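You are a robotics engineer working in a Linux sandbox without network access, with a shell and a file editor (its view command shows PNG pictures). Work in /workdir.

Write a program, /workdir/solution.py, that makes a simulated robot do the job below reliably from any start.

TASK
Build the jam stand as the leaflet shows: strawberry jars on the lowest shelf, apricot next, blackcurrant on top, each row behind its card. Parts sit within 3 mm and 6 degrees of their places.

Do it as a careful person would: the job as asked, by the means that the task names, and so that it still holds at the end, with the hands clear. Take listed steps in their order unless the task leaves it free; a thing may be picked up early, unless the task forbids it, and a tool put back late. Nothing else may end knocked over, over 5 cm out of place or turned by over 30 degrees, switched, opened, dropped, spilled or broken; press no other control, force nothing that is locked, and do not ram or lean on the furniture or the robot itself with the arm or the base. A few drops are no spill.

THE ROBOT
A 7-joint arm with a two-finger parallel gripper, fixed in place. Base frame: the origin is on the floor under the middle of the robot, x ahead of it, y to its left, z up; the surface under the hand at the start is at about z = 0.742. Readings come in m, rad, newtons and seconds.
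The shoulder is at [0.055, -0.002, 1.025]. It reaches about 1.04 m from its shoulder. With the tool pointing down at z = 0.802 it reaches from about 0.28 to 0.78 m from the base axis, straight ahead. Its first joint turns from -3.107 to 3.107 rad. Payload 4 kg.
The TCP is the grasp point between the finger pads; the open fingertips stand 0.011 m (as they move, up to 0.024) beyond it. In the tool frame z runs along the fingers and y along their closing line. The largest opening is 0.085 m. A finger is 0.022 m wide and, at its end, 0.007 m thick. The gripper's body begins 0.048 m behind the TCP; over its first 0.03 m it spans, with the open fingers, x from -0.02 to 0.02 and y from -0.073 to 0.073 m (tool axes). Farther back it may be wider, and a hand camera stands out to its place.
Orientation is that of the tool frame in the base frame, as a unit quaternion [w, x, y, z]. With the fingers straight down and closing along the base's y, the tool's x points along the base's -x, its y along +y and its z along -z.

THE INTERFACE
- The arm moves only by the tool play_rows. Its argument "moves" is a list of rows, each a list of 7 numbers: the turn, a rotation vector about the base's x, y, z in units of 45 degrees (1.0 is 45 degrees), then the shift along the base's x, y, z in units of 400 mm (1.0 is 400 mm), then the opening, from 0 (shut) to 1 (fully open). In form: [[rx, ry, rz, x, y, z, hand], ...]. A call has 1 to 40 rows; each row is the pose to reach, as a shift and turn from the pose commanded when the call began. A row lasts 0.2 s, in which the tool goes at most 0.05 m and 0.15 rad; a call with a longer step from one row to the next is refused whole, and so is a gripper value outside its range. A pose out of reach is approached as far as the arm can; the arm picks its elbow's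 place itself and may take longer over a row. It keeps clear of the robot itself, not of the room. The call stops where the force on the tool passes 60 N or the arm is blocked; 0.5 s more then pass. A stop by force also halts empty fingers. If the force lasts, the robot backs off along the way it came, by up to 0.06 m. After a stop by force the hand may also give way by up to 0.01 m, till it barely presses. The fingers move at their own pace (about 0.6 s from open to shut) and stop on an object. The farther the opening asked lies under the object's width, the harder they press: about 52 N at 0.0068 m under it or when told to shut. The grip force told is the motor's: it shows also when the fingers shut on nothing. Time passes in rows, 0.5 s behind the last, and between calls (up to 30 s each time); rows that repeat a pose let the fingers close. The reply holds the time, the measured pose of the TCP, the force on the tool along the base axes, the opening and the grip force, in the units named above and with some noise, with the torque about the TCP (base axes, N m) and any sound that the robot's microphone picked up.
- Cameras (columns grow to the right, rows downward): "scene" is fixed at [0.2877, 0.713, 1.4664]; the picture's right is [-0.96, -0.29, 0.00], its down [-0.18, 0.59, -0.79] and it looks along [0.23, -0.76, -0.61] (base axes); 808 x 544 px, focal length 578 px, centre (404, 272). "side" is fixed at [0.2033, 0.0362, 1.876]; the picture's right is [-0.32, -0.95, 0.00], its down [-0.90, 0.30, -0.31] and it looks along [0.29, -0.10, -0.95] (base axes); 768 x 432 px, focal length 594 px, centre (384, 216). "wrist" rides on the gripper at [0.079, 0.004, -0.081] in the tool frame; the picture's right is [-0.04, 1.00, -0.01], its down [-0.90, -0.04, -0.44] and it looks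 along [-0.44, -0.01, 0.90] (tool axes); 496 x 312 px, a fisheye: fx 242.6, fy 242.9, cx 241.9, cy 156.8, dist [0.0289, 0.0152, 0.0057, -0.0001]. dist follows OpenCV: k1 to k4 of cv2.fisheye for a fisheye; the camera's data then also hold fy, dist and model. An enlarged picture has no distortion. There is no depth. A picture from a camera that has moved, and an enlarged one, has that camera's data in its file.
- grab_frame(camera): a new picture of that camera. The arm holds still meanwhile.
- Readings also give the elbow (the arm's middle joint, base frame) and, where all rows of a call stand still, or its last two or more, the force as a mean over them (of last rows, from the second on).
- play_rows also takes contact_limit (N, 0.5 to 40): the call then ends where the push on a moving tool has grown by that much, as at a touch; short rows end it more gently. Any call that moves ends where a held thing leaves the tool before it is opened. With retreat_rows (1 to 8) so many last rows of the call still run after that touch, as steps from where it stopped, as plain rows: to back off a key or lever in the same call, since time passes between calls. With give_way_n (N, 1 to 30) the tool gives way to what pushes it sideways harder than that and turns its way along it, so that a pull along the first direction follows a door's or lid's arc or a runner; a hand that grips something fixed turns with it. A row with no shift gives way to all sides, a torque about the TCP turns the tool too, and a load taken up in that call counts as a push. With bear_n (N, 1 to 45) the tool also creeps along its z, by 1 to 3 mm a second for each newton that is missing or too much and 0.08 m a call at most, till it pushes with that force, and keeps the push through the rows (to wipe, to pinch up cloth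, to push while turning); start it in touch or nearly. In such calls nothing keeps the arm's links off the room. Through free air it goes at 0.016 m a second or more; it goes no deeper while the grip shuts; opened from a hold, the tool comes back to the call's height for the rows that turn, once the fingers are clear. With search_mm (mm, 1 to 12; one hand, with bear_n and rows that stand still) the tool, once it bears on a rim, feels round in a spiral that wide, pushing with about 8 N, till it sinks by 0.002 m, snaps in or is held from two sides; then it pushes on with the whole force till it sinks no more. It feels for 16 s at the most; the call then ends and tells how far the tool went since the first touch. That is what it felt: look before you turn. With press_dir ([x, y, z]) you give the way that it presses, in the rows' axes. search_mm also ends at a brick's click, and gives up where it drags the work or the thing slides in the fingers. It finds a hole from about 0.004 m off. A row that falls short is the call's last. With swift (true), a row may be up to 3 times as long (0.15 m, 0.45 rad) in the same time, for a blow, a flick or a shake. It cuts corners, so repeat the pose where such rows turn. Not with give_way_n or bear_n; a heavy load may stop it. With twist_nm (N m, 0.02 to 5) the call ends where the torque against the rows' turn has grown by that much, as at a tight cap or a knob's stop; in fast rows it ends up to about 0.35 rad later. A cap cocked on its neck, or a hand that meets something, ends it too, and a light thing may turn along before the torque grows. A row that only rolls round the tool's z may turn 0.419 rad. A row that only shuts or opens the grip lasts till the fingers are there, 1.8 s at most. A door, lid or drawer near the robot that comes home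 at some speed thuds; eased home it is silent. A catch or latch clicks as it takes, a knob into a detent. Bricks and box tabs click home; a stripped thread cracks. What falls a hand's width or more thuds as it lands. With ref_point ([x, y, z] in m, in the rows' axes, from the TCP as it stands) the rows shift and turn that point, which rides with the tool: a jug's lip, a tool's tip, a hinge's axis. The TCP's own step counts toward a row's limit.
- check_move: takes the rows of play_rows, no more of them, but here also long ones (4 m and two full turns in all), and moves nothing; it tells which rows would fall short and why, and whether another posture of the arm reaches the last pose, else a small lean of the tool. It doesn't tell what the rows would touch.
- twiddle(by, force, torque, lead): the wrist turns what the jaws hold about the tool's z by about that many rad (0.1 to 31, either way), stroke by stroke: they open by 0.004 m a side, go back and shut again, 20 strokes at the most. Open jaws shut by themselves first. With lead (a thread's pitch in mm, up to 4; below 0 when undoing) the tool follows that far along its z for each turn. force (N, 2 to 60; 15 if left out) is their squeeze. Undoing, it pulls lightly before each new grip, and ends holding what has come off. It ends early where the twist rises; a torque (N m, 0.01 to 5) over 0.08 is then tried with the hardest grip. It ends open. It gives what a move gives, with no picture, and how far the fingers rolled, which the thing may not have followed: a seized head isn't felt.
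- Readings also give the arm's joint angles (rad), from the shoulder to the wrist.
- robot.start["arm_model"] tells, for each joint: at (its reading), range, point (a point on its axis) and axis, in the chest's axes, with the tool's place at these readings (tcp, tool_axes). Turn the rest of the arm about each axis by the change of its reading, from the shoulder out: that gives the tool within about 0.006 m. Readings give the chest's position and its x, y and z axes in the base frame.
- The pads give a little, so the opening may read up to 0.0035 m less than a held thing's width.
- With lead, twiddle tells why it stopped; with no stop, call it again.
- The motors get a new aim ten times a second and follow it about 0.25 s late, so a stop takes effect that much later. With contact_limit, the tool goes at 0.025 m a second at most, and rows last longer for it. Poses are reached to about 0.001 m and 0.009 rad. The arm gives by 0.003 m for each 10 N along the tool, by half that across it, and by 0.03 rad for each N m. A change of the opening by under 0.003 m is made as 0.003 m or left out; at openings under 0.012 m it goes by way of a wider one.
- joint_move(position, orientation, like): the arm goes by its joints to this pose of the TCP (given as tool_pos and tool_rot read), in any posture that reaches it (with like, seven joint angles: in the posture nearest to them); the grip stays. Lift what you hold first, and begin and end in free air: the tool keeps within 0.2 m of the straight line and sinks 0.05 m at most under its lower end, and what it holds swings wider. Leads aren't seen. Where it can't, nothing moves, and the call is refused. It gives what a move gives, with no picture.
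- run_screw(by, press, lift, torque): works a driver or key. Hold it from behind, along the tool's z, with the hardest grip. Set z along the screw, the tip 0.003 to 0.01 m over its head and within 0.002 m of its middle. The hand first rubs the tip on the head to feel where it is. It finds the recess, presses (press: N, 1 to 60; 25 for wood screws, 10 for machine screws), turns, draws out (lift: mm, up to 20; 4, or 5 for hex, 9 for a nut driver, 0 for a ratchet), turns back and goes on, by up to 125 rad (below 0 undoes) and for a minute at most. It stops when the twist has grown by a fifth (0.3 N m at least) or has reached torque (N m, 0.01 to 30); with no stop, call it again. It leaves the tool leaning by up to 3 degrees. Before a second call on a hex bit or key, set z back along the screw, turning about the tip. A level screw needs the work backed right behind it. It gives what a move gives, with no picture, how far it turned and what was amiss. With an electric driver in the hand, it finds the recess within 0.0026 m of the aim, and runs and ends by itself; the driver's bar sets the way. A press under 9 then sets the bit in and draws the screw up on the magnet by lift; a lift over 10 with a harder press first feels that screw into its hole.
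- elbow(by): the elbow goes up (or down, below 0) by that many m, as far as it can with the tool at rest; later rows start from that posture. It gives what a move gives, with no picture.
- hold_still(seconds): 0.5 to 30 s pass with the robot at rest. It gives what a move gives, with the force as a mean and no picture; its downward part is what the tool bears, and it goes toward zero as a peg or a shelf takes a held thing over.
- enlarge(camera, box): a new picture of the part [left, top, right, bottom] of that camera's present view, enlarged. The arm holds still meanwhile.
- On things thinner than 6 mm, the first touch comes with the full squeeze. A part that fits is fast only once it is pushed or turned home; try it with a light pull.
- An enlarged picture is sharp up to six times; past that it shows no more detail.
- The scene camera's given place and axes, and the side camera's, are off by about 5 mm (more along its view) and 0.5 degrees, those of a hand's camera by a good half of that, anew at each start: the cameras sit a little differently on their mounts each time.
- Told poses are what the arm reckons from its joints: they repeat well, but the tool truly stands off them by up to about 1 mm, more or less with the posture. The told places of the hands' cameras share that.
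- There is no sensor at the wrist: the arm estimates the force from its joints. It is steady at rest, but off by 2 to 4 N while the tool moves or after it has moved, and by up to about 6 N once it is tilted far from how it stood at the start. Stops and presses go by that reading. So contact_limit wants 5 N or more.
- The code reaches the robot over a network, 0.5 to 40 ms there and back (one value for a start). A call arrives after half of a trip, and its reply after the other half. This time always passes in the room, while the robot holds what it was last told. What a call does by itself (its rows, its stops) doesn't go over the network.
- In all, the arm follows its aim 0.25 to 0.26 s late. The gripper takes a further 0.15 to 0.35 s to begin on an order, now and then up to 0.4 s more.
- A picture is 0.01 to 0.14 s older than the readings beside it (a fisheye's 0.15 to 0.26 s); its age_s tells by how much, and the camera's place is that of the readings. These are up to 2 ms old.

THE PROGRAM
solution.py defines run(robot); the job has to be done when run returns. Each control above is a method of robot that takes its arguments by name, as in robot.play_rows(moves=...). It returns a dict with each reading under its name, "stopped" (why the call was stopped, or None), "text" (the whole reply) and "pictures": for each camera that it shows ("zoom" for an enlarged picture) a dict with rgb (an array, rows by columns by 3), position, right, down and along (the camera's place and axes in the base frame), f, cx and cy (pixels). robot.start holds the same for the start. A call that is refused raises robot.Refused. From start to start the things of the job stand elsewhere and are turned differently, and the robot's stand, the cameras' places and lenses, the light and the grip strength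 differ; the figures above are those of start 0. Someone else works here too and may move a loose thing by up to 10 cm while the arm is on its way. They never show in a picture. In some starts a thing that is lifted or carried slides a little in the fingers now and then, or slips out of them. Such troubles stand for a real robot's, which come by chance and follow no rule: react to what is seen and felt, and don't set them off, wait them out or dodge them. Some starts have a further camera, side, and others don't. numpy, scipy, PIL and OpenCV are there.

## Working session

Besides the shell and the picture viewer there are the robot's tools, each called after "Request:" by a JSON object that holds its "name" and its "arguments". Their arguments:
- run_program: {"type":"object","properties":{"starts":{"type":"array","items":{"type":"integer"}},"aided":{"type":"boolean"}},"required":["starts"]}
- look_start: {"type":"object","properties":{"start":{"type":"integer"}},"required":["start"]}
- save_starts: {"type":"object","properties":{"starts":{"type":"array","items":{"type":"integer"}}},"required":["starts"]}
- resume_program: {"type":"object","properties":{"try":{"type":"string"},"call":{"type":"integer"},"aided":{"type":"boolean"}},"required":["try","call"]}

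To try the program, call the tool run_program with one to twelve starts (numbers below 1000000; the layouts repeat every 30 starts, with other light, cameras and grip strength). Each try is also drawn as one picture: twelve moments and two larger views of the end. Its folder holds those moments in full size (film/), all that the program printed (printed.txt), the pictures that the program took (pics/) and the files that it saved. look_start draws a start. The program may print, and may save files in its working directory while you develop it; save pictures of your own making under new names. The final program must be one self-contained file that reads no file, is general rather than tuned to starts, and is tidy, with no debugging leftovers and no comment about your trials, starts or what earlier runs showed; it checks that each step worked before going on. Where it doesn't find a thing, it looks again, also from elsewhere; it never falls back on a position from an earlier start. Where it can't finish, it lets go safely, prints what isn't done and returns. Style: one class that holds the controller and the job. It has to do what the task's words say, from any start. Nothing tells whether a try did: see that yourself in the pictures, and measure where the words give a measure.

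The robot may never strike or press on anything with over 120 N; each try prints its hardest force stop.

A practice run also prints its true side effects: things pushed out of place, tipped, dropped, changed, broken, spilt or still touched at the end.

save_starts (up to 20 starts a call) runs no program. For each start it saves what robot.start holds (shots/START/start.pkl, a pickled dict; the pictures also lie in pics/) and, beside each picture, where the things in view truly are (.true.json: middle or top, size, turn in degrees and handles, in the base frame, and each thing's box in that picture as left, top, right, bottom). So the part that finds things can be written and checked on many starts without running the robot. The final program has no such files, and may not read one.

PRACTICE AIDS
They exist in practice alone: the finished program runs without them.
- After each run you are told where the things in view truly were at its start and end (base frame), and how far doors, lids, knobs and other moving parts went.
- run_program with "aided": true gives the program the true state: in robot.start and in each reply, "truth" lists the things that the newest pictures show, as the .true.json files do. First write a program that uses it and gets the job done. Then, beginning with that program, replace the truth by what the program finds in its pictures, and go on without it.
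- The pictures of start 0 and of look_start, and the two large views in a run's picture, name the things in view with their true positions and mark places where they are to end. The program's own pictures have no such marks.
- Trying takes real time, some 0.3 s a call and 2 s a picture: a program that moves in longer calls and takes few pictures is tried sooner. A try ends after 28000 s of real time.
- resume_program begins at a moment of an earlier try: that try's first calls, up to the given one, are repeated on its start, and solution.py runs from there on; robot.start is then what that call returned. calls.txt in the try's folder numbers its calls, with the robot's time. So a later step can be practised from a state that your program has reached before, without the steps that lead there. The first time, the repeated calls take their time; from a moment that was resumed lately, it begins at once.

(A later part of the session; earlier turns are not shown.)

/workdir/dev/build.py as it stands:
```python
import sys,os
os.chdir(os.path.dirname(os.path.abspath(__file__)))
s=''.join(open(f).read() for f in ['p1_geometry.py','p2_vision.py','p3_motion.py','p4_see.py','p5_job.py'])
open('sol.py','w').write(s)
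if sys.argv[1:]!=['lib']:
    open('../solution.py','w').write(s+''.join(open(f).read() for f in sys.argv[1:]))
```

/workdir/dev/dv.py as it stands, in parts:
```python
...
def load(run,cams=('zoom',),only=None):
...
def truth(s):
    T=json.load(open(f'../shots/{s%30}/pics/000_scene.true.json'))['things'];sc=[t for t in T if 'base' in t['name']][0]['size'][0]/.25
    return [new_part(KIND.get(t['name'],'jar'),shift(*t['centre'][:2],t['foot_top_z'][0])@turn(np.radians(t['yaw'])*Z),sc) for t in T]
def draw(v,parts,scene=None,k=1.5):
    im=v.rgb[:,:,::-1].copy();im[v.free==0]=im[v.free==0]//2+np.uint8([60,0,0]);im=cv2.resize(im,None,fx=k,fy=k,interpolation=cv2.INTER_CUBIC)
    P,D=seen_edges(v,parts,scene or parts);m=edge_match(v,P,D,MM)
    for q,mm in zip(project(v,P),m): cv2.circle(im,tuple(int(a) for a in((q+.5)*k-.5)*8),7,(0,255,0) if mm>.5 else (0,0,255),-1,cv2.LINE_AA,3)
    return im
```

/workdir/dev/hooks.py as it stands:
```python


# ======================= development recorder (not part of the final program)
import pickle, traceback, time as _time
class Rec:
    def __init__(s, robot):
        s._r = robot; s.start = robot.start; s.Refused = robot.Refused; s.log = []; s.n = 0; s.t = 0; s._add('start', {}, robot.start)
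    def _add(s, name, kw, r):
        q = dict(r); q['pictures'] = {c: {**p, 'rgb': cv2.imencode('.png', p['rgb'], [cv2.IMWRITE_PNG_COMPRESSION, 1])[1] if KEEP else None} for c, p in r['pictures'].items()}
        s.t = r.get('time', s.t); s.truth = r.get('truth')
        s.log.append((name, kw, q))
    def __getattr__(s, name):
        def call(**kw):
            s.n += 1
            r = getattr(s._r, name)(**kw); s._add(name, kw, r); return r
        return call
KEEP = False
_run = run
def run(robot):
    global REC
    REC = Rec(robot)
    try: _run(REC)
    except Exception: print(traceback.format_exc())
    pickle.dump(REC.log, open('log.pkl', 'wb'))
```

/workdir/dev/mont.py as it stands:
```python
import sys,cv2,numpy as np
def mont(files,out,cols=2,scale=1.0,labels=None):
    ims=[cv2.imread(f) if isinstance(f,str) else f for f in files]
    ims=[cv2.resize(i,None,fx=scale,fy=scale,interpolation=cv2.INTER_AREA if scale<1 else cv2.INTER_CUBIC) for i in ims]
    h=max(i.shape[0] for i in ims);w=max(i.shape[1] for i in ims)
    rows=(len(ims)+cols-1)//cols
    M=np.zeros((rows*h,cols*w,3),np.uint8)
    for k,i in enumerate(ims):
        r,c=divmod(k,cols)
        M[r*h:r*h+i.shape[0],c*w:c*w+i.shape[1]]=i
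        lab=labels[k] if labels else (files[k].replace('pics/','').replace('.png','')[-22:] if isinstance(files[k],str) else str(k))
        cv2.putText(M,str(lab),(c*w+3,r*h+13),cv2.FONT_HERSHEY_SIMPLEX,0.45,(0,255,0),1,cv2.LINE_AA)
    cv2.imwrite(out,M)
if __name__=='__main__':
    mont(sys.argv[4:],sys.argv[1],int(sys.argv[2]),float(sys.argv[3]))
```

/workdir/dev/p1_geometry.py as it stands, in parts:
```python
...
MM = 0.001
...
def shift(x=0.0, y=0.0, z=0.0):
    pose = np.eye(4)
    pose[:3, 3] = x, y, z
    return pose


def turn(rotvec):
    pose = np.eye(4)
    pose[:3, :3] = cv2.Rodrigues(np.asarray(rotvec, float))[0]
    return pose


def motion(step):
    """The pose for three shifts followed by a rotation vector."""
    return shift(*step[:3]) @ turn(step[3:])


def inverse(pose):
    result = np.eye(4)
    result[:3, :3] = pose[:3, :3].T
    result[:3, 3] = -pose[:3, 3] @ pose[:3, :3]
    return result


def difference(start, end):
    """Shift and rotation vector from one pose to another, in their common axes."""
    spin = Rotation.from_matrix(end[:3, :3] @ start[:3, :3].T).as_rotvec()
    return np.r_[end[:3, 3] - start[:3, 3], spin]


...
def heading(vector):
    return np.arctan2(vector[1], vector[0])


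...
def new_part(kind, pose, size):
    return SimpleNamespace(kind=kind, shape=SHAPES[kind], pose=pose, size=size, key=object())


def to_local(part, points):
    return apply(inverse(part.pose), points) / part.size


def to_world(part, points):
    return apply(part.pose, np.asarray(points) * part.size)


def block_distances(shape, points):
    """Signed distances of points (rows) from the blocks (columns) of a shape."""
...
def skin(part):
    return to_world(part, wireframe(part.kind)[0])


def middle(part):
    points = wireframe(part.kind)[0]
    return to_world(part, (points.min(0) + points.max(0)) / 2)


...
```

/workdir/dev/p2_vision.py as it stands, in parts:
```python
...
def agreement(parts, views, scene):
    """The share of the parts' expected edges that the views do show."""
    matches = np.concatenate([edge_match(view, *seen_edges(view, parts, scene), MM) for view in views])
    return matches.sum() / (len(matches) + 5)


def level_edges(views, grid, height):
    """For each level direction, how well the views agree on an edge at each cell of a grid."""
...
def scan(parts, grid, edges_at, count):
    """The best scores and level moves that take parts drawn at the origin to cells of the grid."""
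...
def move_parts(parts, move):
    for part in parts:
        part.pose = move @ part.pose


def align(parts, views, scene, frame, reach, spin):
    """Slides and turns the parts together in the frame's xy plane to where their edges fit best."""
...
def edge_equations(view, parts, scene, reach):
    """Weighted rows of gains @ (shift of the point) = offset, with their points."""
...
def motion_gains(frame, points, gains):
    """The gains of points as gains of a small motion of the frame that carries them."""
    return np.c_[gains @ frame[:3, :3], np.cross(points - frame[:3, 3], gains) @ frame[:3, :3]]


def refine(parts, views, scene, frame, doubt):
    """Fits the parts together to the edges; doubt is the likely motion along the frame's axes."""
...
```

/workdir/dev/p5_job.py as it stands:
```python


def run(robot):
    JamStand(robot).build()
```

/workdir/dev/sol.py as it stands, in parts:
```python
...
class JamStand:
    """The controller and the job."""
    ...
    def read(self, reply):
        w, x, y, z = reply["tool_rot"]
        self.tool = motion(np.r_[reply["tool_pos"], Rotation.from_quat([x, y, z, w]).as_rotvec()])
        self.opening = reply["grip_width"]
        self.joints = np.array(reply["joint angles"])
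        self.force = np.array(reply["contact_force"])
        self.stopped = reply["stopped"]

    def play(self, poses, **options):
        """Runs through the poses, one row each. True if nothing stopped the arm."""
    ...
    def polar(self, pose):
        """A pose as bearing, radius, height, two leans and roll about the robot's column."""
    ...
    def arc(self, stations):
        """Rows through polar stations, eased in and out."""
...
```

```bash
cd /workdir/dev; cat >> p1_geometry.py <<'E'


def distance(part, points):
    """The least distance of the points from the part, with its hollows taken as filled."""
    solid = part.shape[part.shape[:, 1] > 0]
    return part.size * block_distances(solid, to_local(part, points)).min(initial=np.inf)


def overlap(parts, others):
    return any(min(distance(a, 0.85 * skin(b) + 0.15 * middle(b)) for a, b in (pair, pair[::-1])) < -MM
               for pair in itertools.product(parts, others))
E
cat >> p2_vision.py <<'E'


def level_frame(part):
    return shift(*middle(part))


def calibrate(groups, views, mount, table):
    """Fits all groups of parts, the kit's size, the camera's mount and the table's height."""
    scene = [part for group in groups for part in group]
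    doubt = np.r_[[3 * MM] * 3, [0.005] * 3, 0.05, 10 * MM, [0.3 * MM, 0.3 * MM, 0.3 * MM] * len(views),
                  [10 * MM, 10 * MM, 0.1] * len(groups)]
    stiffness, total = np.diag(doubt ** -2.0), np.zeros(len(doubt))
    slots = np.arange(8, len(doubt)).reshape(-1, 3)
    for reach in (6, 6, 5, 4, 3, 3, 2, 2):
        matrix, vector = stiffness.copy(), -stiffness @ total
        for (view, view_slot), (group, slot) in itertools.product(zip(views, slots),
                                                                  zip(groups, slots[len(views):])):
            points, gains, offsets = edge_equations(view, group, scene, reach)
            rows = np.c_[-motion_gains(view.pose, points, gains),
                         (gains * (points - group[0].pose[:3, 3])).sum(1), gains[:, 2], -gains,
                         motion_gains(level_frame(group[0]), points, gains)[:, [0, 1, 5]]]
            columns = np.r_[:8, view_slot, slot]
            matrix[np.ix_(columns, columns)] += rows.T @ rows
            vector[columns] += rows.T @ offsets
        step = np.linalg.solve(matrix, vector)
        mount, table, total = mount @ motion(step[:6]), table + step[7], total + step
        for view, slot in zip(views, slots):
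            view.pose = shift(*total[slot]) @ view.told @ mount
        for group, (x, y, yaw) in zip(groups, step[slots[len(views):]]):
            frame, foot = level_frame(group[0]), group[0].pose[:3, 3]
            for part in group:
                part.pose = shift(*step[6] * (part.pose[:3, 3] - foot)) @ part.pose
                part.size *= 1 + step[6]
            move_parts(group, frame @ motion([x, y, step[7], 0, 0, yaw]) @ inverse(frame))
    return mount, table
E
cat > t2.py <<'E'
from dv import *
import copy
LEVEL=[5*MM,5*MM,0,0,0,.05]
def grid_of(lo,hi): return np.stack(np.meshgrid(*(np.arange(a,b,4*MM) for a,b in zip(lo,hi)),indexing='ij'),2)
def find(pattern,V,grid,ea,scene,n,tries):
    out=[]
    for sc,m in scan(pattern,grid,ea,60):
        g=[copy.copy(p) for p in pattern];move_parts(g,m)
        if overlap(g,scene): continue
        align(g,V,scene,level_frame(g[0]),6*MM,.06*(g[0].kind!='jar'));refine(g,V,scene,level_frame(g[0]),LEVEL)
        out.append((agreement(g,V,scene),sc,g))
        if len(out)>=n+tries: break
    out.sort(key=lambda o:-o[0]);return out
for s in map(int,sys.argv[1:]):
    t=time.time();V,L=load(f'../runs/008_start{s}');T=truth(s);b=[p for p in T if p.kind=='base'][0]
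    grid=grid_of((-.1,-.8),(.95,1.))
    ea=functools.cache(lambda h:level_edges(V,grid,h))
    R=[(scan([new_part('base',shift(z=z),sz)],grid,ea,1)[0],z,sz) for z in(.734,.742,.750) for sz in(.92,.96,1,1.04,1.08)]
    (sc,m),z,sz=max(R,key=lambda r:r[0][0])
    print('start',s,round(time.time()-t,1),'true',b.pose[2,3],b.size,'found',z,sz,round(sc,2),difference(m,b.pose)[[0,1,5]])
    base=new_part('base',m@shift(z=z),sz);align([base],V,[],level_frame(base),6*MM,.05)
    mount,z=calibrate([[base]],V,np.eye(4),z);print('  ',round(z,4),round(base.size,4),difference(np.eye(4),mount)*1000,round(agreement([base],V,[]),2))
    ea=functools.cache(lambda h:level_edges(V,grid,h));scene=[base];G=[[base]]
    for kind,n in dict(shelf=3,side=2,rack=1,leaflet=1,sign=1,jar=9).items():
        t=time.time()
        pat=[new_part(kind,shift(z=z)@turn(-X*np.pi/6*(kind=='leaflet')),base.size if kind!='leaflet' else 1)]
        if kind=='rack': pat+=[new_part(k,shift(*to_world(pat[0],np.array(q)*MM)),base.size) for k,q in[('post',(-95,0,5)),('post',(-45,0,5)),('card',(44,22,11)),('card',(12,-22,11)),('card',(76,-22,11))]]
        R=find(pat,V,grid,ea,scene,n,3);o=[];c=0
        for a,sc,g in R:
            ok=c<n and not overlap(g,scene)
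            o.append('%s%.2f/%.2f/%d'%('*'*ok,a,sc,min([np.linalg.norm(p.pose[:2,3]-q.pose[:2,3])*1000 for p in g for q in T if q.kind==p.kind]+[99])))
            if ok:
                scene+=g;c+=1
                if kind!='leaflet':G.append(g)
        print('  ',kind,round(time.time()-t,1),*o)
    t=time.time();mount,z=calibrate(G,V,mount,z);print('  ',round(time.time()-t,1),round(z,4),round(base.size,4),difference(np.eye(4),mount)*1000)
    mont([draw(v,scene,k=1) for v in V],f'a{s}.png',4,.8)
E
python3 t2.py 2 3 > o1.txt & python3 t2.py 12 21 >o2.txt; wait; cat o1.txt o2.txt
```

```text
start 2 24.7 true 0.737 1.052 found 0.734 1.04 0.65 [ 0.002 -0.    -0.01 ]
start 12 22.8 true 0.731 1.072 found 0.734 1.08 0.64 [0.002 0.004 0.001]Traceback (most recent call last):
  File "/workdir/dev/t2.py", line 21, in <module>
    base=new_part('base',m@shift(z=z),sz);align([base],V,[],level_frame(base),6*MM,.05)
                                                            ^^^^^^^^^^^
NameError: name 'level_frame' is not defined
Traceback (most recent call last):
  File "/workdir/dev/t2.py", line 21, in <module>
    base=new_part('base',m@shift(z=z),sz);align([base],V,[],level_frame(base),6*MM,.05)
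                                                            ^^^^^^^^^^^
NameError: name 'level_frame' is not defined
```

```bash
cd /workdir/dev; export OMP_NUM_THREADS=1 OPENBLAS_NUM_THREADS=1; python3 build.py lib; python3 t2.py 2 3 > o1.txt & python3 t2.py 12 21 >o2.txt; wait; cat o1.txt o2.txt
```

```text
start 2 24.8 true 0.737 1.052 found 0.734 1.04 0.65 [ 0.002 -0.    -0.01 ]
   0.7362 1.0536 [-2.114 -0.945 -0.112 -2.969 -2.168 -0.918] 0.85
   shelf 4.0 *0.87/0.73/1 *0.84/0.71/0 *0.82/0.69/1 0.48/0.44/65 0.32/0.44/64 0.30/0.41/66
   side 6.5 *0.82/0.49/0 *0.80/0.58/0 0.34/0.42/99 0.32/0.43/99 0.32/0.46/99
   rack 6.9 *0.79/0.72/0 0.38/0.52/99 0.38/0.52/0 0.24/0.56/99
   leaflet 2.6 *0.46/0.47/99 0.43/0.44/99 0.41/0.45/99 0.41/0.48/99
   sign 1.5 *0.76/0.74/99 0.41/0.51/99 0.31/0.52/99 0.28/0.55/99
   jar 2.8 *0.79/0.84/0 *0.78/0.86/76 *0.76/0.78/0 *0.75/0.86/99 *0.75/0.84/0 *0.70/0.79/84 *0.66/0.79/0 *0.66/0.80/0 *0.65/0.77/0 0.36/0.43/99 0.28/0.39/99 0.26/0.37/99
   4.8 0.7385 1.0512 [-1.663  0.162 -1.941 -2.39  -3.371 -0.891]
start 3 26.2 true 0.739 1.072 found 0.734 1.08 0.63 [ 0.001  0.001 -0.005]
   0.7354 1.0856 [-0.261 -0.741  2.674 -4.259  1.085  2.701] 0.68
   shelf 5.0 *0.73/0.72/4 *0.68/0.71/2 *0.68/0.67/4 0.45/0.44/68 0.37/0.41/69 0.21/0.43/53
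   side 4.7 *0.69/0.53/3 *0.63/0.51/9 0.31/0.40/99 0.28/0.39/99 0.23/0.40/99
   rack 3.5 *0.63/0.66/1 0.35/0.46/2 0.25/0.46/99 0.21/0.47/99
   leaflet 4.2 *0.27/0.47/99 0.26/0.47/99 0.25/0.47/99 0.23/0.48/99
   sign 1.3 *0.71/0.71/99 0.33/0.48/99 0.33/0.53/99 0.29/0.46/99
   jar 1.9 *0.62/0.70/2 *0.53/0.65/1 *0.52/0.72/65 *0.52/0.65/3 *0.51/0.69/0 *0.50/0.70/99 *0.45/0.62/2 *0.44/0.64/63 *0.42/0.58/3 0.31/0.45/99 0.29/0.45/99 0.22/0.52/99
   4.1 0.731 1.079 [ 0.893 -0.446 10.578 -2.231 -4.2    4.921]
start 12 27.1 true 0.731 1.072 found 0.734 1.08 0.64 [0.002 0.004 0.001]
   0.732 1.0684 [ 1.235  0.169 -1.069 -2.103  3.487  0.176] 0.82
   shelf 4.6 *0.88/0.77/1 *0.84/0.73/1 *0.84/0.76/1 0.50/0.44/64 0.46/0.46/67 0.39/0.46/67
   side 6.1 *0.77/0.65/1 *0.71/0.63/0 0.36/0.47/21 0.29/0.42/25 0.27/0.38/99
   rack 3.7 *0.80/0.76/0 0.44/0.54/0 0.36/0.50/99 0.35/0.51/99
   leaflet 3.4 *0.40/0.47/99 0.38/0.45/99 0.20/0.43/99 0.15/0.44/99
   sign 1.4 *0.82/0.75/99 0.62/0.61/99 0.32/0.47/99 0.29/0.52/99
   jar 2.3 *0.82/0.85/0 *0.81/0.85/0 *0.81/0.84/92 *0.79/0.80/99 *0.78/0.82/68 *0.78/0.84/0 *0.77/0.86/0 *0.75/0.82/0 *0.74/0.80/0 0.32/0.45/99 0.28/0.49/99 0.24/0.47/99
   4.3 0.7358 1.0662 [ 1.298  1.2   -4.103 -2.265  3.449  0.379]
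start 21 20.9 true 0.744 0.936 found 0.734 0.96 0.64 [-0.002 -0.    -0.001]
   0.7412 0.9399 [ 1.447  0.336 -0.594 -4.607  0.779  1.746] 0.87
   shelf 4.4 *0.83/0.55/2 *0.82/0.73/1 *0.80/0.73/2 0.45/0.46/59 0.43/0.46/56 0.41/0.44/57
   side 4.6 *0.69/0.60/1 *0.67/0.62/2 0.28/0.42/99 0.26/0.44/99 0.20/0.43/99
   rack 3.3 *0.74/0.70/0 0.43/0.51/0 0.31/0.51/99 0.27/0.54/99
   leaflet 2.8 *0.37/0.43/99 0.37/0.43/99 0.21/0.43/99 0.15/0.42/99
   sign 1.1 *0.76/0.70/99 0.37/0.53/99 0.35/0.57/99 0.29/0.54/99
   jar 2.1 *0.80/0.81/2 *0.77/0.81/1 *0.76/0.78/61 *0.74/0.83/2 *0.74/0.80/0 *0.74/0.80/99 *0.71/0.75/2 *0.69/0.78/2 *0.67/0.80/53 0.32/0.40/99 0.32/0.40/99 0.32/0.38/99
   4.8 0.7477 0.9345 [ 2.046  2.202 -4.318 -5.183 -0.328  1.996]
```

View /workdir/dev/a3.png

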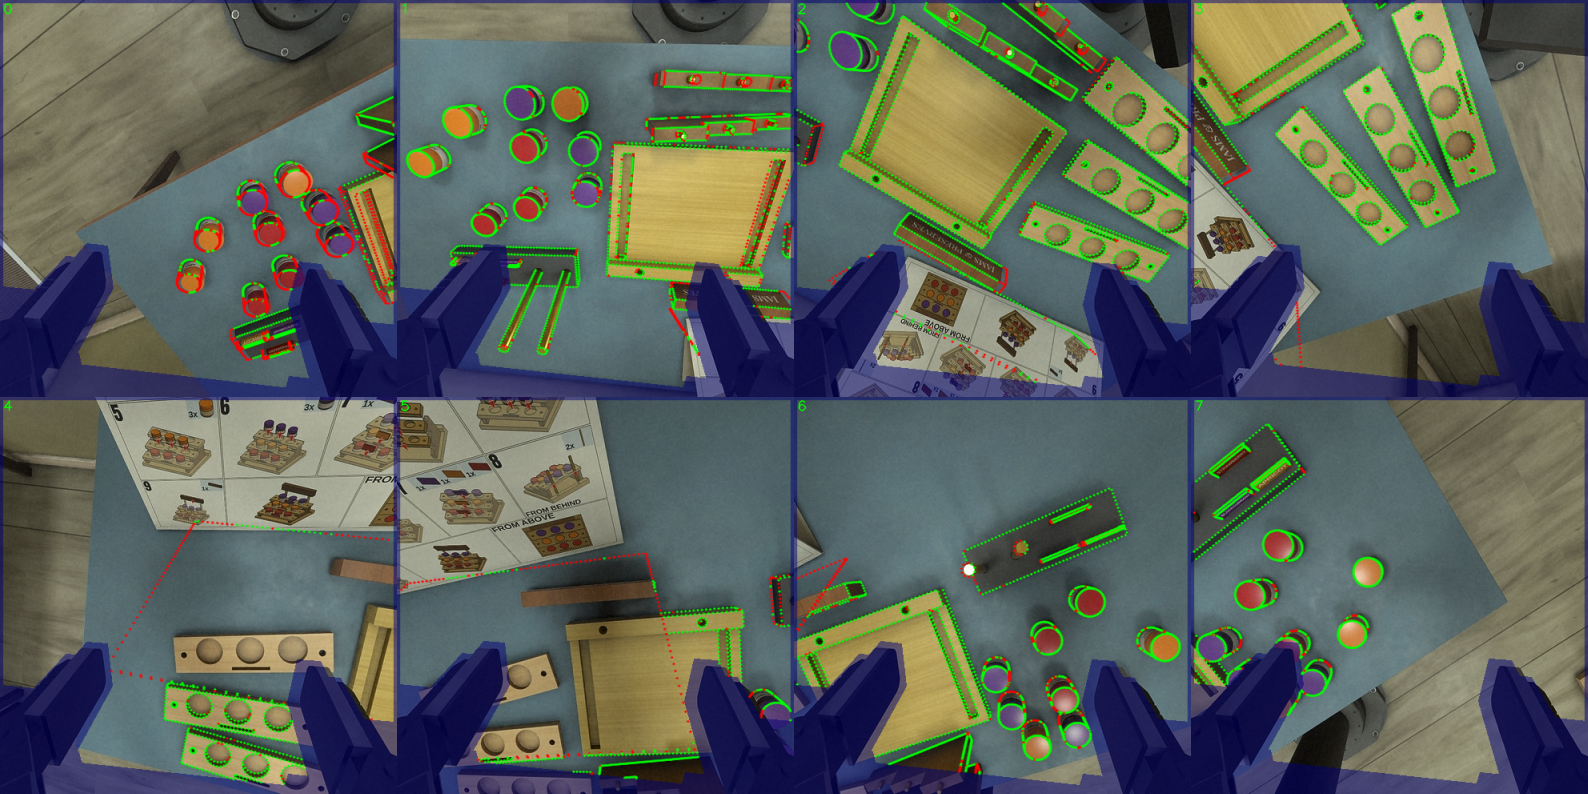

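```bash
cd /workdir/dev; python3 - <<'E'
from dv import *
for s in (3,21):
  V,L=load(f'../runs/008_start{s}')
  print({k:v for k,v in L[0][2]['pictures']['wrist'].items()})
  for v in V: print(v.focal,v.centre,L[v.n][2]['pictures']['zoom'].get('age_s'),difference(np.eye(4),inverse(v.tool)@v.pose)*1000,L[v.n-2][2]['joint angles'])
E
```

```text
{'position': array([ 0.374, -0.07 ,  1.163]), 'right': array([-0.047,  0.996, -0.078]), 'down': array([0.912, 0.075, 0.404]), 'along': array([ 0.408, -0.052, -0.911]), 'f': 261.7, 'cx': 251.5, 'cy': 159.3, 'fy': 262.0, 'dist': array([ 0.038,  0.032,  0.001, -0.   ]), 'model': 'fisheye', 'age_s': 0.229, 'rgb': None}
331.6 [254.2 253.8] 0.239 [  79.178    5.34   -83.977 -272.735 -379.424 1482.24 ] [-0.145, 0.22, 0.483, 1.52, -0.106, 1.429, -2.477]
331.6 [254.2 253.8] 0.242 [  79.582    5.057  -84.178 -275.242 -378.893 1483.742] [0.209, 0.206, 0.248, 1.518, -0.051, 1.419, -2.545]
331.6 [254.2 253.8] 0.255 [  79.534    4.883  -84.207 -273.671 -378.196 1482.927] [0.56, 0.211, 0.003, 1.51, 0.002, 1.417, -2.597]
331.6 [254.2 253.8] 0.259 [  79.631    4.819  -84.516 -276.878 -376.6   1483.421] [0.902, 0.223, -0.234, 1.499, 0.051, 1.422, -2.648]
331.6 [254.2 253.8] 0.234 [  79.854    5.377  -84.157 -275.11  -377.874 1483.189] [0.695, 0.599, -0.592, 1.059, 0.387, 1.274, -0.578]
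331.6 [254.2 253.8] 0.257 [  79.576    5.365  -84.19  -276.163 -377.608 1483.478] [0.248, 0.592, -0.538, 1.054, 0.347, 1.274, -0.314]
331.6 [254.2 253.8] 0.259 [  79.533    5.094  -83.961 -276.24  -376.869 1482.895] [-0.183, 0.579, -0.476, 1.058, 0.307, 1.262, -0.065]
331.6 [254.2 253.8] 0.229 [  79.285    5.133  -84.298 -274.992 -376.345 1482.599] [-0.621, 0.565, -0.401, 1.065, 0.253, 1.248, 0.204]
{'position': array([0.179, 0.382, 1.151]), 'right': array([-0.059,  0.996, -0.06 ]), 'down': array([0.864, 0.081, 0.496]), 'along': array([ 0.499, -0.022, -0.866]), 'f': 233.9, 'cx': 245.1, 'cy': 146.6, 'fy': 234.2, 'dist': array([0.051, 0.015, 0.008, 0.001]), 'model': 'fisheye', 'age_s': 0.23, 'rgb': None}
276.5 [241.3 228.1] 0.235 [  77.504   -0.373  -81.722 -372.626 -437.266 1459.228] [0.436, 0.215, 0.127, 1.506, -0.026, 1.428, 2.635]
276.5 [241.3 228.1] 0.222 [  77.147    0.161  -81.881 -369.969 -437.68  1460.836] [0.798, 0.216, -0.094, 1.506, 0.026, 1.421, 2.571]
276.5 [241.3 228.1] 0.219 [  76.903   -0.295  -81.709 -371.345 -435.43  1459.393] [1.166, 0.232, -0.319, 1.496, 0.077, 1.429, 2.524]
276.5 [241.3 228.1] 0.239 [  77.071   -0.303  -81.719 -371.765 -435.386 1459.738] [1.335, 0.311, -0.834, 1.485, 0.232, 1.45, 2.361]
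276.5 [241.3 228.1] 0.229 [  77.283    0.109  -81.931 -374.994 -438.702 1461.029] [1.707, 0.55, -0.26, 1.066, 0.166, 1.243, -0.452]
276.5 [241.3 228.1] 0.227 [  77.217   -0.016  -81.812 -375.674 -437.568 1460.208] [1.262, 0.543, -0.197, 1.073, 0.117, 1.232, -0.18]
276.5 [241.3 228.1] 0.224 [  77.296   -0.159  -81.761 -376.444 -437.558 1459.152] [0.84, 0.536, -0.126, 1.079, 0.075, 1.225, 0.073]
276.5 [241.3 228.1] 0.222 [  77.199   -0.117  -81.744 -376.283 -437.098 1460.088] [0.408, 0.532, -0.051, 1.079, 0.024, 1.227, 0.337]
```

```bash
cd /workdir/dev; cat > job_survey.py <<'E'

def run(robot):
    j=JamStand(robot)
    if abs(j.joints[2])>.5: j.read(robot.elbow(by=.4))
    c=robot.start['pictures']['scene']
    P=c['position']+c['along']*(j.table-c['position'][2])/c['along'][2]
    a0=heading(P-j.shoulder)
    here=j.polar(j.tool); sg=1 if here[0]<a0 else -1; ro=np.sign(here[5])
    st=[(a0+sg*d,.38,1.08,0,ly,ro*2.6) for d,ly in((-.75,0),(-.25,.3),(.25,.3),(.75,0))]+[(a0+sg*d,.62,1.08,0,-.4,-sg*d*.5) for d in(.7,.23,-.23,-.7)]
    for s in st:
        j.play(j.arc([j.polar(j.aim),s]))
        if j.stopped: print(j.stopped)
        for k in range(3):
            if k: robot.hold_still(seconds=.5)
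            robot.enlarge(camera='wrist',box=[92,0,404,312])
E
python3 build.py job_survey.py hooks.py
```

```text
(no output)
```

Request:
{"name": "run_program", "arguments": {"starts": [3,6,19]}}

```text
start 3: the program ran to its end; ended at 37 s after 48 calls; force stops 0; side effects: none; picture: runs/009_start3/film.png
truly, at the start (base frame, m): jam stand base middle [0.497, 0.185, 0.756], turned -57.0 degrees; stepped side middle [0.316, 0.083, 0.792], turned -148.0 degrees; sign post middle [0.717, 0.074, 0.835], turned -163.0 degrees; stepped side middle [0.361, 0.112, 0.792], turned -143.0 degrees; sign post middle [0.748, 0.031, 0.835], turned 165.0 degrees; jar shelf middle [0.2, 0.296, 0.746], turned -60.0 degrees; flavour card middle [0.823, -0.033, 0.766], turned -54.0 degrees; strawberry jam jar middle [0.547, -0.097, 0.76], turned -60.0 degrees; strawberry jam jar middle [0.705, -0.095, 0.76], turned -10.0 degrees; strawberry jam jar middle [0.633, -0.049, 0.76], turned -70.0 degrees; jar shelf middle [0.252, 0.382, 0.746], turned -54.0 degrees; flavour card middle [0.805, -0.089, 0.766], turned -54.0 degrees; apricot jam jar middle [0.458, -0.076, 0.76], turned -39.0 degrees; apricot jam jar middle [0.665, -0.222, 0.76], turned -48.0 degrees; apricot jam jar middle [0.571, -0.196, 0.76], turned 157.0 degrees; jar shelf middle [0.346, 0.438, 0.746], turned -45.0 degrees
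truly, at the end (base frame, m): jam stand base middle [0.497, 0.185, 0.756], turned -57.0 degrees; stepped side middle [0.316, 0.083, 0.792], turned -148.0 degrees; sign post middle [0.717, 0.074, 0.835], turned -163.0 degrees; stepped side middle [0.361, 0.112, 0.792], turned -143.0 degrees; sign post middle [0.748, 0.031, 0.835], turned 165.0 degrees; jar shelf middle [0.2, 0.296, 0.746], turned -60.0 degrees; flavour card middle [0.823, -0.033, 0.766], turned -54.0 degrees; strawberry jam jar middle [0.547, -0.097, 0.76], turned -60.0 degrees; strawberry jam jar middle [0.705, -0.095, 0.76], turned -10.0 degrees; strawberry jam jar middle [0.633, -0.049, 0.76], turned -70.0 degrees; jar shelf middle [0.252, 0.382, 0.746], turned -54.0 degrees; flavour card middle [0.805, -0.089, 0.766], turned -54.0 degrees; apricot jam jar middle [0.458, -0.076, 0.76], turned -39.0 degrees; apricot jam jar middle [0.665, -0.222, 0.76], turned -48.0 degrees; apricot jam jar middle [0.571, -0.196, 0.76], turned 157.0 degrees; jar shelf middle [0.346, 0.438, 0.746], turned -45.0 degrees

start 6: the program ran to its end; ended at 39 s after 48 calls; force stops 0; side effects: none; picture: runs/009_start6/film.png
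truly, at the start (base frame, m): jam stand base middle [0.423, 0.58, 0.759], turned 78.0 degrees; stepped side middle [0.251, 0.267, 0.791], turned -130.0 degrees; sign post middle [0.565, 0.499, 0.83], turned -116.0 degrees; stepped side middle [0.304, 0.353, 0.791], turned -157.0 degrees; sign post middle [0.6, 0.466, 0.83], turned 12.0 degrees; jar shelf middle [0.054, 0.42, 0.75], turned -25.0 degrees; flavour card middle [0.677, 0.423, 0.767], turned -43.0 degrees; strawberry jam jar middle [0.617, 0.317, 0.763], turned -44.0 degrees; strawberry jam jar middle [0.463, 0.177, 0.763], turned -2.0 degrees; strawberry jam jar middle [0.515, 0.215, 0.763], turned -26.0 degrees; jar shelf middle [0.057, 0.516, 0.75], turned -27.0 degrees; flavour card middle [0.626, 0.413, 0.767], turned -43.0 degrees; apricot jam jar middle [0.369, 0.204, 0.763], turned -17.0 degrees; apricot jam jar middle [0.445, 0.331, 0.763], turned -34.0 degrees; apricot jam jar middle [0.583, 0.199, 0.763], turned -6.0 degrees; jar shelf middle [0.086, 0.602, 0.75], turned -20.0 degrees
truly, at the end (base frame, m): jam stand base middle [0.423, 0.58, 0.759], turned 78.0 degrees; stepped side middle [0.251, 0.267, 0.791], turned -130.0 degrees; sign post middle [0.565, 0.499, 0.83], turned -116.0 degrees; stepped side middle [0.304, 0.353, 0.791], turned -157.0 degrees; sign post middle [0.6, 0.466, 0.83], turned 12.0 degrees; jar shelf middle [0.054, 0.42, 0.75], turned -25.0 degrees; flavour card middle [0.677, 0.423, 0.767], turned -43.0 degrees; strawberry jam jar middle [0.617, 0.317, 0.763], turned -44.0 degrees; strawberry jam jar middle [0.463, 0.177, 0.763], turned -2.0 degrees; strawberry jam jar middle [0.515, 0.215, 0.763], turned -26.0 degrees; jar shelf middle [0.057, 0.516,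 0.75], turned -27.0 degrees; flavour card middle [0.626, 0.413, 0.767], turned -43.0 degrees; apricot jam jar middle [0.369, 0.204, 0.763], turned -17.0 degrees; apricot jam jar middle [0.445, 0.331, 0.763], turned -34.0 degrees; apricot jam jar middle [0.583, 0.199, 0.763], turned -6.0 degrees; jar shelf middle [0.086, 0.602, 0.75], turned -20.0 degrees

start 19: the program ran to its end; ended at 36 s after 48 calls; force stops 0; side effects: none; picture: runs/009_start19/film.png
truly, at the start (base frame, m): jam stand base middle [0.453, 0.485, 0.754], turned -140.0 degrees; stepped side middle [0.292, 0.334, 0.786], turned -145.0 degrees; sign post middle [0.666, 0.358, 0.825], turned 27.0 degrees; stepped side middle [0.334, 0.362, 0.786], turned -147.0 degrees; sign post middle [0.694, 0.319, 0.825], turned -171.0 degrees; jar shelf middle [0.137, 0.504, 0.746], turned 158.0 degrees; flavour card middle [0.76, 0.262, 0.763], turned -55.0 degrees; strawberry jam jar middle [0.556, 0.189, 0.758], turned 131.0 degrees; strawberry jam jar middle [0.616, 0.074, 0.758], turned -53.0 degrees; strawberry jam jar middle [0.608, 0.274, 0.758], turned -53.0 degrees; jar shelf middle [0.123, 0.639, 0.746], turned -37.0 degrees; flavour card middle [0.708, 0.263, 0.763], turned -55.0 degrees; apricot jam jar middle [0.513, 0.156, 0.758], turned -39.0 degrees; apricot jam jar middle [0.63, 0.398, 0.758], turned -56.0 degrees; apricot jam jar middle [0.612, 0.135, 0.758], turned -139.0 degrees; jar shelf middle [0.253, 0.658, 0.746], turned -41.0 degrees
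truly, at the end (base frame, m): jam stand base middle [0.453, 0.485, 0.754], turned -140.0 degrees; stepped side middle [0.292, 0.334, 0.786], turned -145.0 degrees; sign post middle [0.666, 0.358, 0.825], turned 27.0 degrees; stepped side middle [0.334, 0.362, 0.786], turned -147.0 degrees; sign post middle [0.694, 0.319, 0.825], turned -171.0 degrees; jar shelf middle [0.137, 0.504, 0.746], turned 158.0 degrees; flavour card middle [0.76, 0.262, 0.763], turned -55.0 degrees; strawberry jam jar middle [0.556, 0.189, 0.758], turned 131.0 degrees; strawberry jam jar middle [0.616, 0.074, 0.758], turned -53.0 degrees; strawberry jam jar middle [0.608, 0.274, 0.758], turned -53.0 degrees; jar shelf middle [0.123, 0.639, 0.746], turned -37.0 degrees; flavour card middle [0.708, 0.263, 0.763], turned -55.0 degrees; apricot jam jar middle [0.513, 0.156, 0.758], turned -39.0 degrees; apricot jam jar middle [0.63, 0.398, 0.758], turned -56.0 degrees; apricot jam jar middle [0.612, 0.135, 0.758], turned -139.0 degrees; jar shelf middle [0.253, 0.658, 0.746], turned -41.0 degrees
```

```bash
cd /workdir/dev; python3 - <<'E'
from dv import *
for s in (3,6):
  V,L=load(f'../runs/009_start{s}')
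  for i in range(0,24,3):
    g=[cv2.cvtColor(v.rgb,cv2.COLOR_RGB2GRAY) for v in V[i:i+3]]
    p=cv2.goodFeaturesToTrack(g[2],80,.05,8,mask=V[i].free);o=[]
    for k in(0,1):
        q,st,_=cv2.calcOpticalFlowPyrLK(g[2],g[k],p,None);o.append(np.median((q-p)[:,0],0))
    print(s,i//3,o[0],o[1],difference(V[i].pose,V[i+2].pose)*1000,difference(V[i].tool,V[i+2].tool)*1000)
  for v in V[2::3]: print(difference(np.eye(4),inverse(v.tool)@v.pose)*1000)
E
```

```text
3 0 [-0.577 -0.547] [0.024 0.098] [ 0.4    0.4   -0.1   -0.746  1.111  0.213] [ 0.4    0.5   -0.1   -1.999 -0.076 -0.002]
3 1 [ 1.741 -1.108] [-0.046 -0.011] [-0.1   -0.2    0.     0.558 -0.303 -1.247] [-0.1 -0.2  0.1  0.   0.   0. ]
3 2 [1.086 0.764] [-0.026 -0.015] [ 0.    -0.2    0.     0.708  0.499 -1.787] [ 0.    -0.1    0.    -0.302 -0.298 -2.712]
3 3 [-0.14  -0.669] [-0.084  0.039] [ 0.3   -0.1    0.    -0.296  0.688 -0.811] [ 0.4   -0.2   -0.1    0.002  0.002 -1.419]
3 4 [-1.474 -0.178] [0.023 0.156] [-0.2   -0.2    0.2    0.866  0.236 -1.054] [-0.2   -0.1    0.2    2.176  0.856 -1.548]
3 5 [ 0.396 -0.456] [ 0.016 -0.024] [-0.2    0.4   -0.2   -0.872 -0.166  0.22 ] [-0.1    0.2   -0.2   -1.151 -2.193 -2.419]
3 6 [-0.139 -0.019] [-0.014  0.003] [ 0.     0.1    0.    -0.328  0.21   0.15 ] [ 0.     0.1    0.    -2.119  1.787 -0.406]
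3 7 [0.498 0.44 ] [-0.019 -0.039] [ 0.2    0.6    0.1   -0.724  0.829  0.64 ] [ 0.5    0.4   -0.2   -1.961  0.058 -0.364]
[  79.294    4.912  -84.055 -273.698 -377.004 1481.965]
[  79.351    5.714  -84.293 -274.053 -378.013 1483.387]
[  79.619    5.173  -83.992 -275.427 -377.43  1482.723]
[  79.265    5.122  -84.214 -274.121 -377.339 1482.14 ]
[  79.323    5.279  -83.914 -276.037 -377.163 1481.312]
[  79.656    5.189  -84.007 -275.802 -378.845 1480.486]
[  79.045    5.312  -84.16  -273.483 -376.86  1481.529]
[  79.147    5.325  -84.302 -275.124 -377.428 1482.015]
6 0 [-0.087 -0.255] [-0.004  0.021] [ 0.4    0.2    0.1   -0.217  0.876 -1.494] [ 0.5    0.2    0.    -1.086  1.677 -1.677]
6 1 [-0.665  0.152] [0.032 0.   ] [-0.6   -0.1    0.     0.106 -0.95   1.904] [-0.8    0.3    0.2   -1.872 -0.636  0.194]
6 2 [-0.914  0.36 ] [0.009 0.046] [-0.4    0.4   -0.1   -0.94  -0.511  1.384] [-0.2    0.5   -0.1   -1.811 -2.132  0.418]
6 3 [-0.566  0.509] [0.066 0.143] [ 0.2    0.3   -0.1   -1.174  0.496  1.15 ] [ 0.3    0.2   -0.1   -0.002 -0.004  1.971]
6 4 [-2.004 -0.732] [-0.113 -0.102] [-0.1   -0.3   -0.4   -0.806 -0.025  1.073] [-0.1   -0.3   -0.5   -2.271 -0.558  1.476]
6 5 [-0.039 -0.071] [ 0.002 -0.009] [-0.1    0.1    0.     0.16   0.171 -0.428] [0. 0. 0. 0. 0. 0.]
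6 6 [0.105 0.293] [0.033 0.042] [ 0.4   -0.3    0.1    0.43   0.685 -0.085] [ 0.3 -0.2  0.1  0.   0.   0. ]
6 7 [0.506 0.119] [-0.009  0.005] [ 0.     0.     0.     0.282  0.485 -0.248] [ 0.     0.     0.    -1.681 -0.638 -2.962]
[  76.542   -3.257  -83.925 -293.302 -391.1   1541.504]
[  76.397   -3.574  -83.886 -295.586 -390.59  1540.02 ]
[  76.42    -3.274  -84.116 -293.458 -388.896 1541.117]
[  76.715   -2.984  -84.213 -291.898 -391.393 1541.919]
[  76.485   -3.207  -83.972 -292.647 -390.017 1541.473]
[  76.428   -3.236  -83.633 -294.907 -389.728 1542.214]
[  76.505   -3.223  -83.691 -293.813 -391.66  1541.42 ]
[  76.203   -3.419  -83.971 -292.348 -389.227 1540.221]
```

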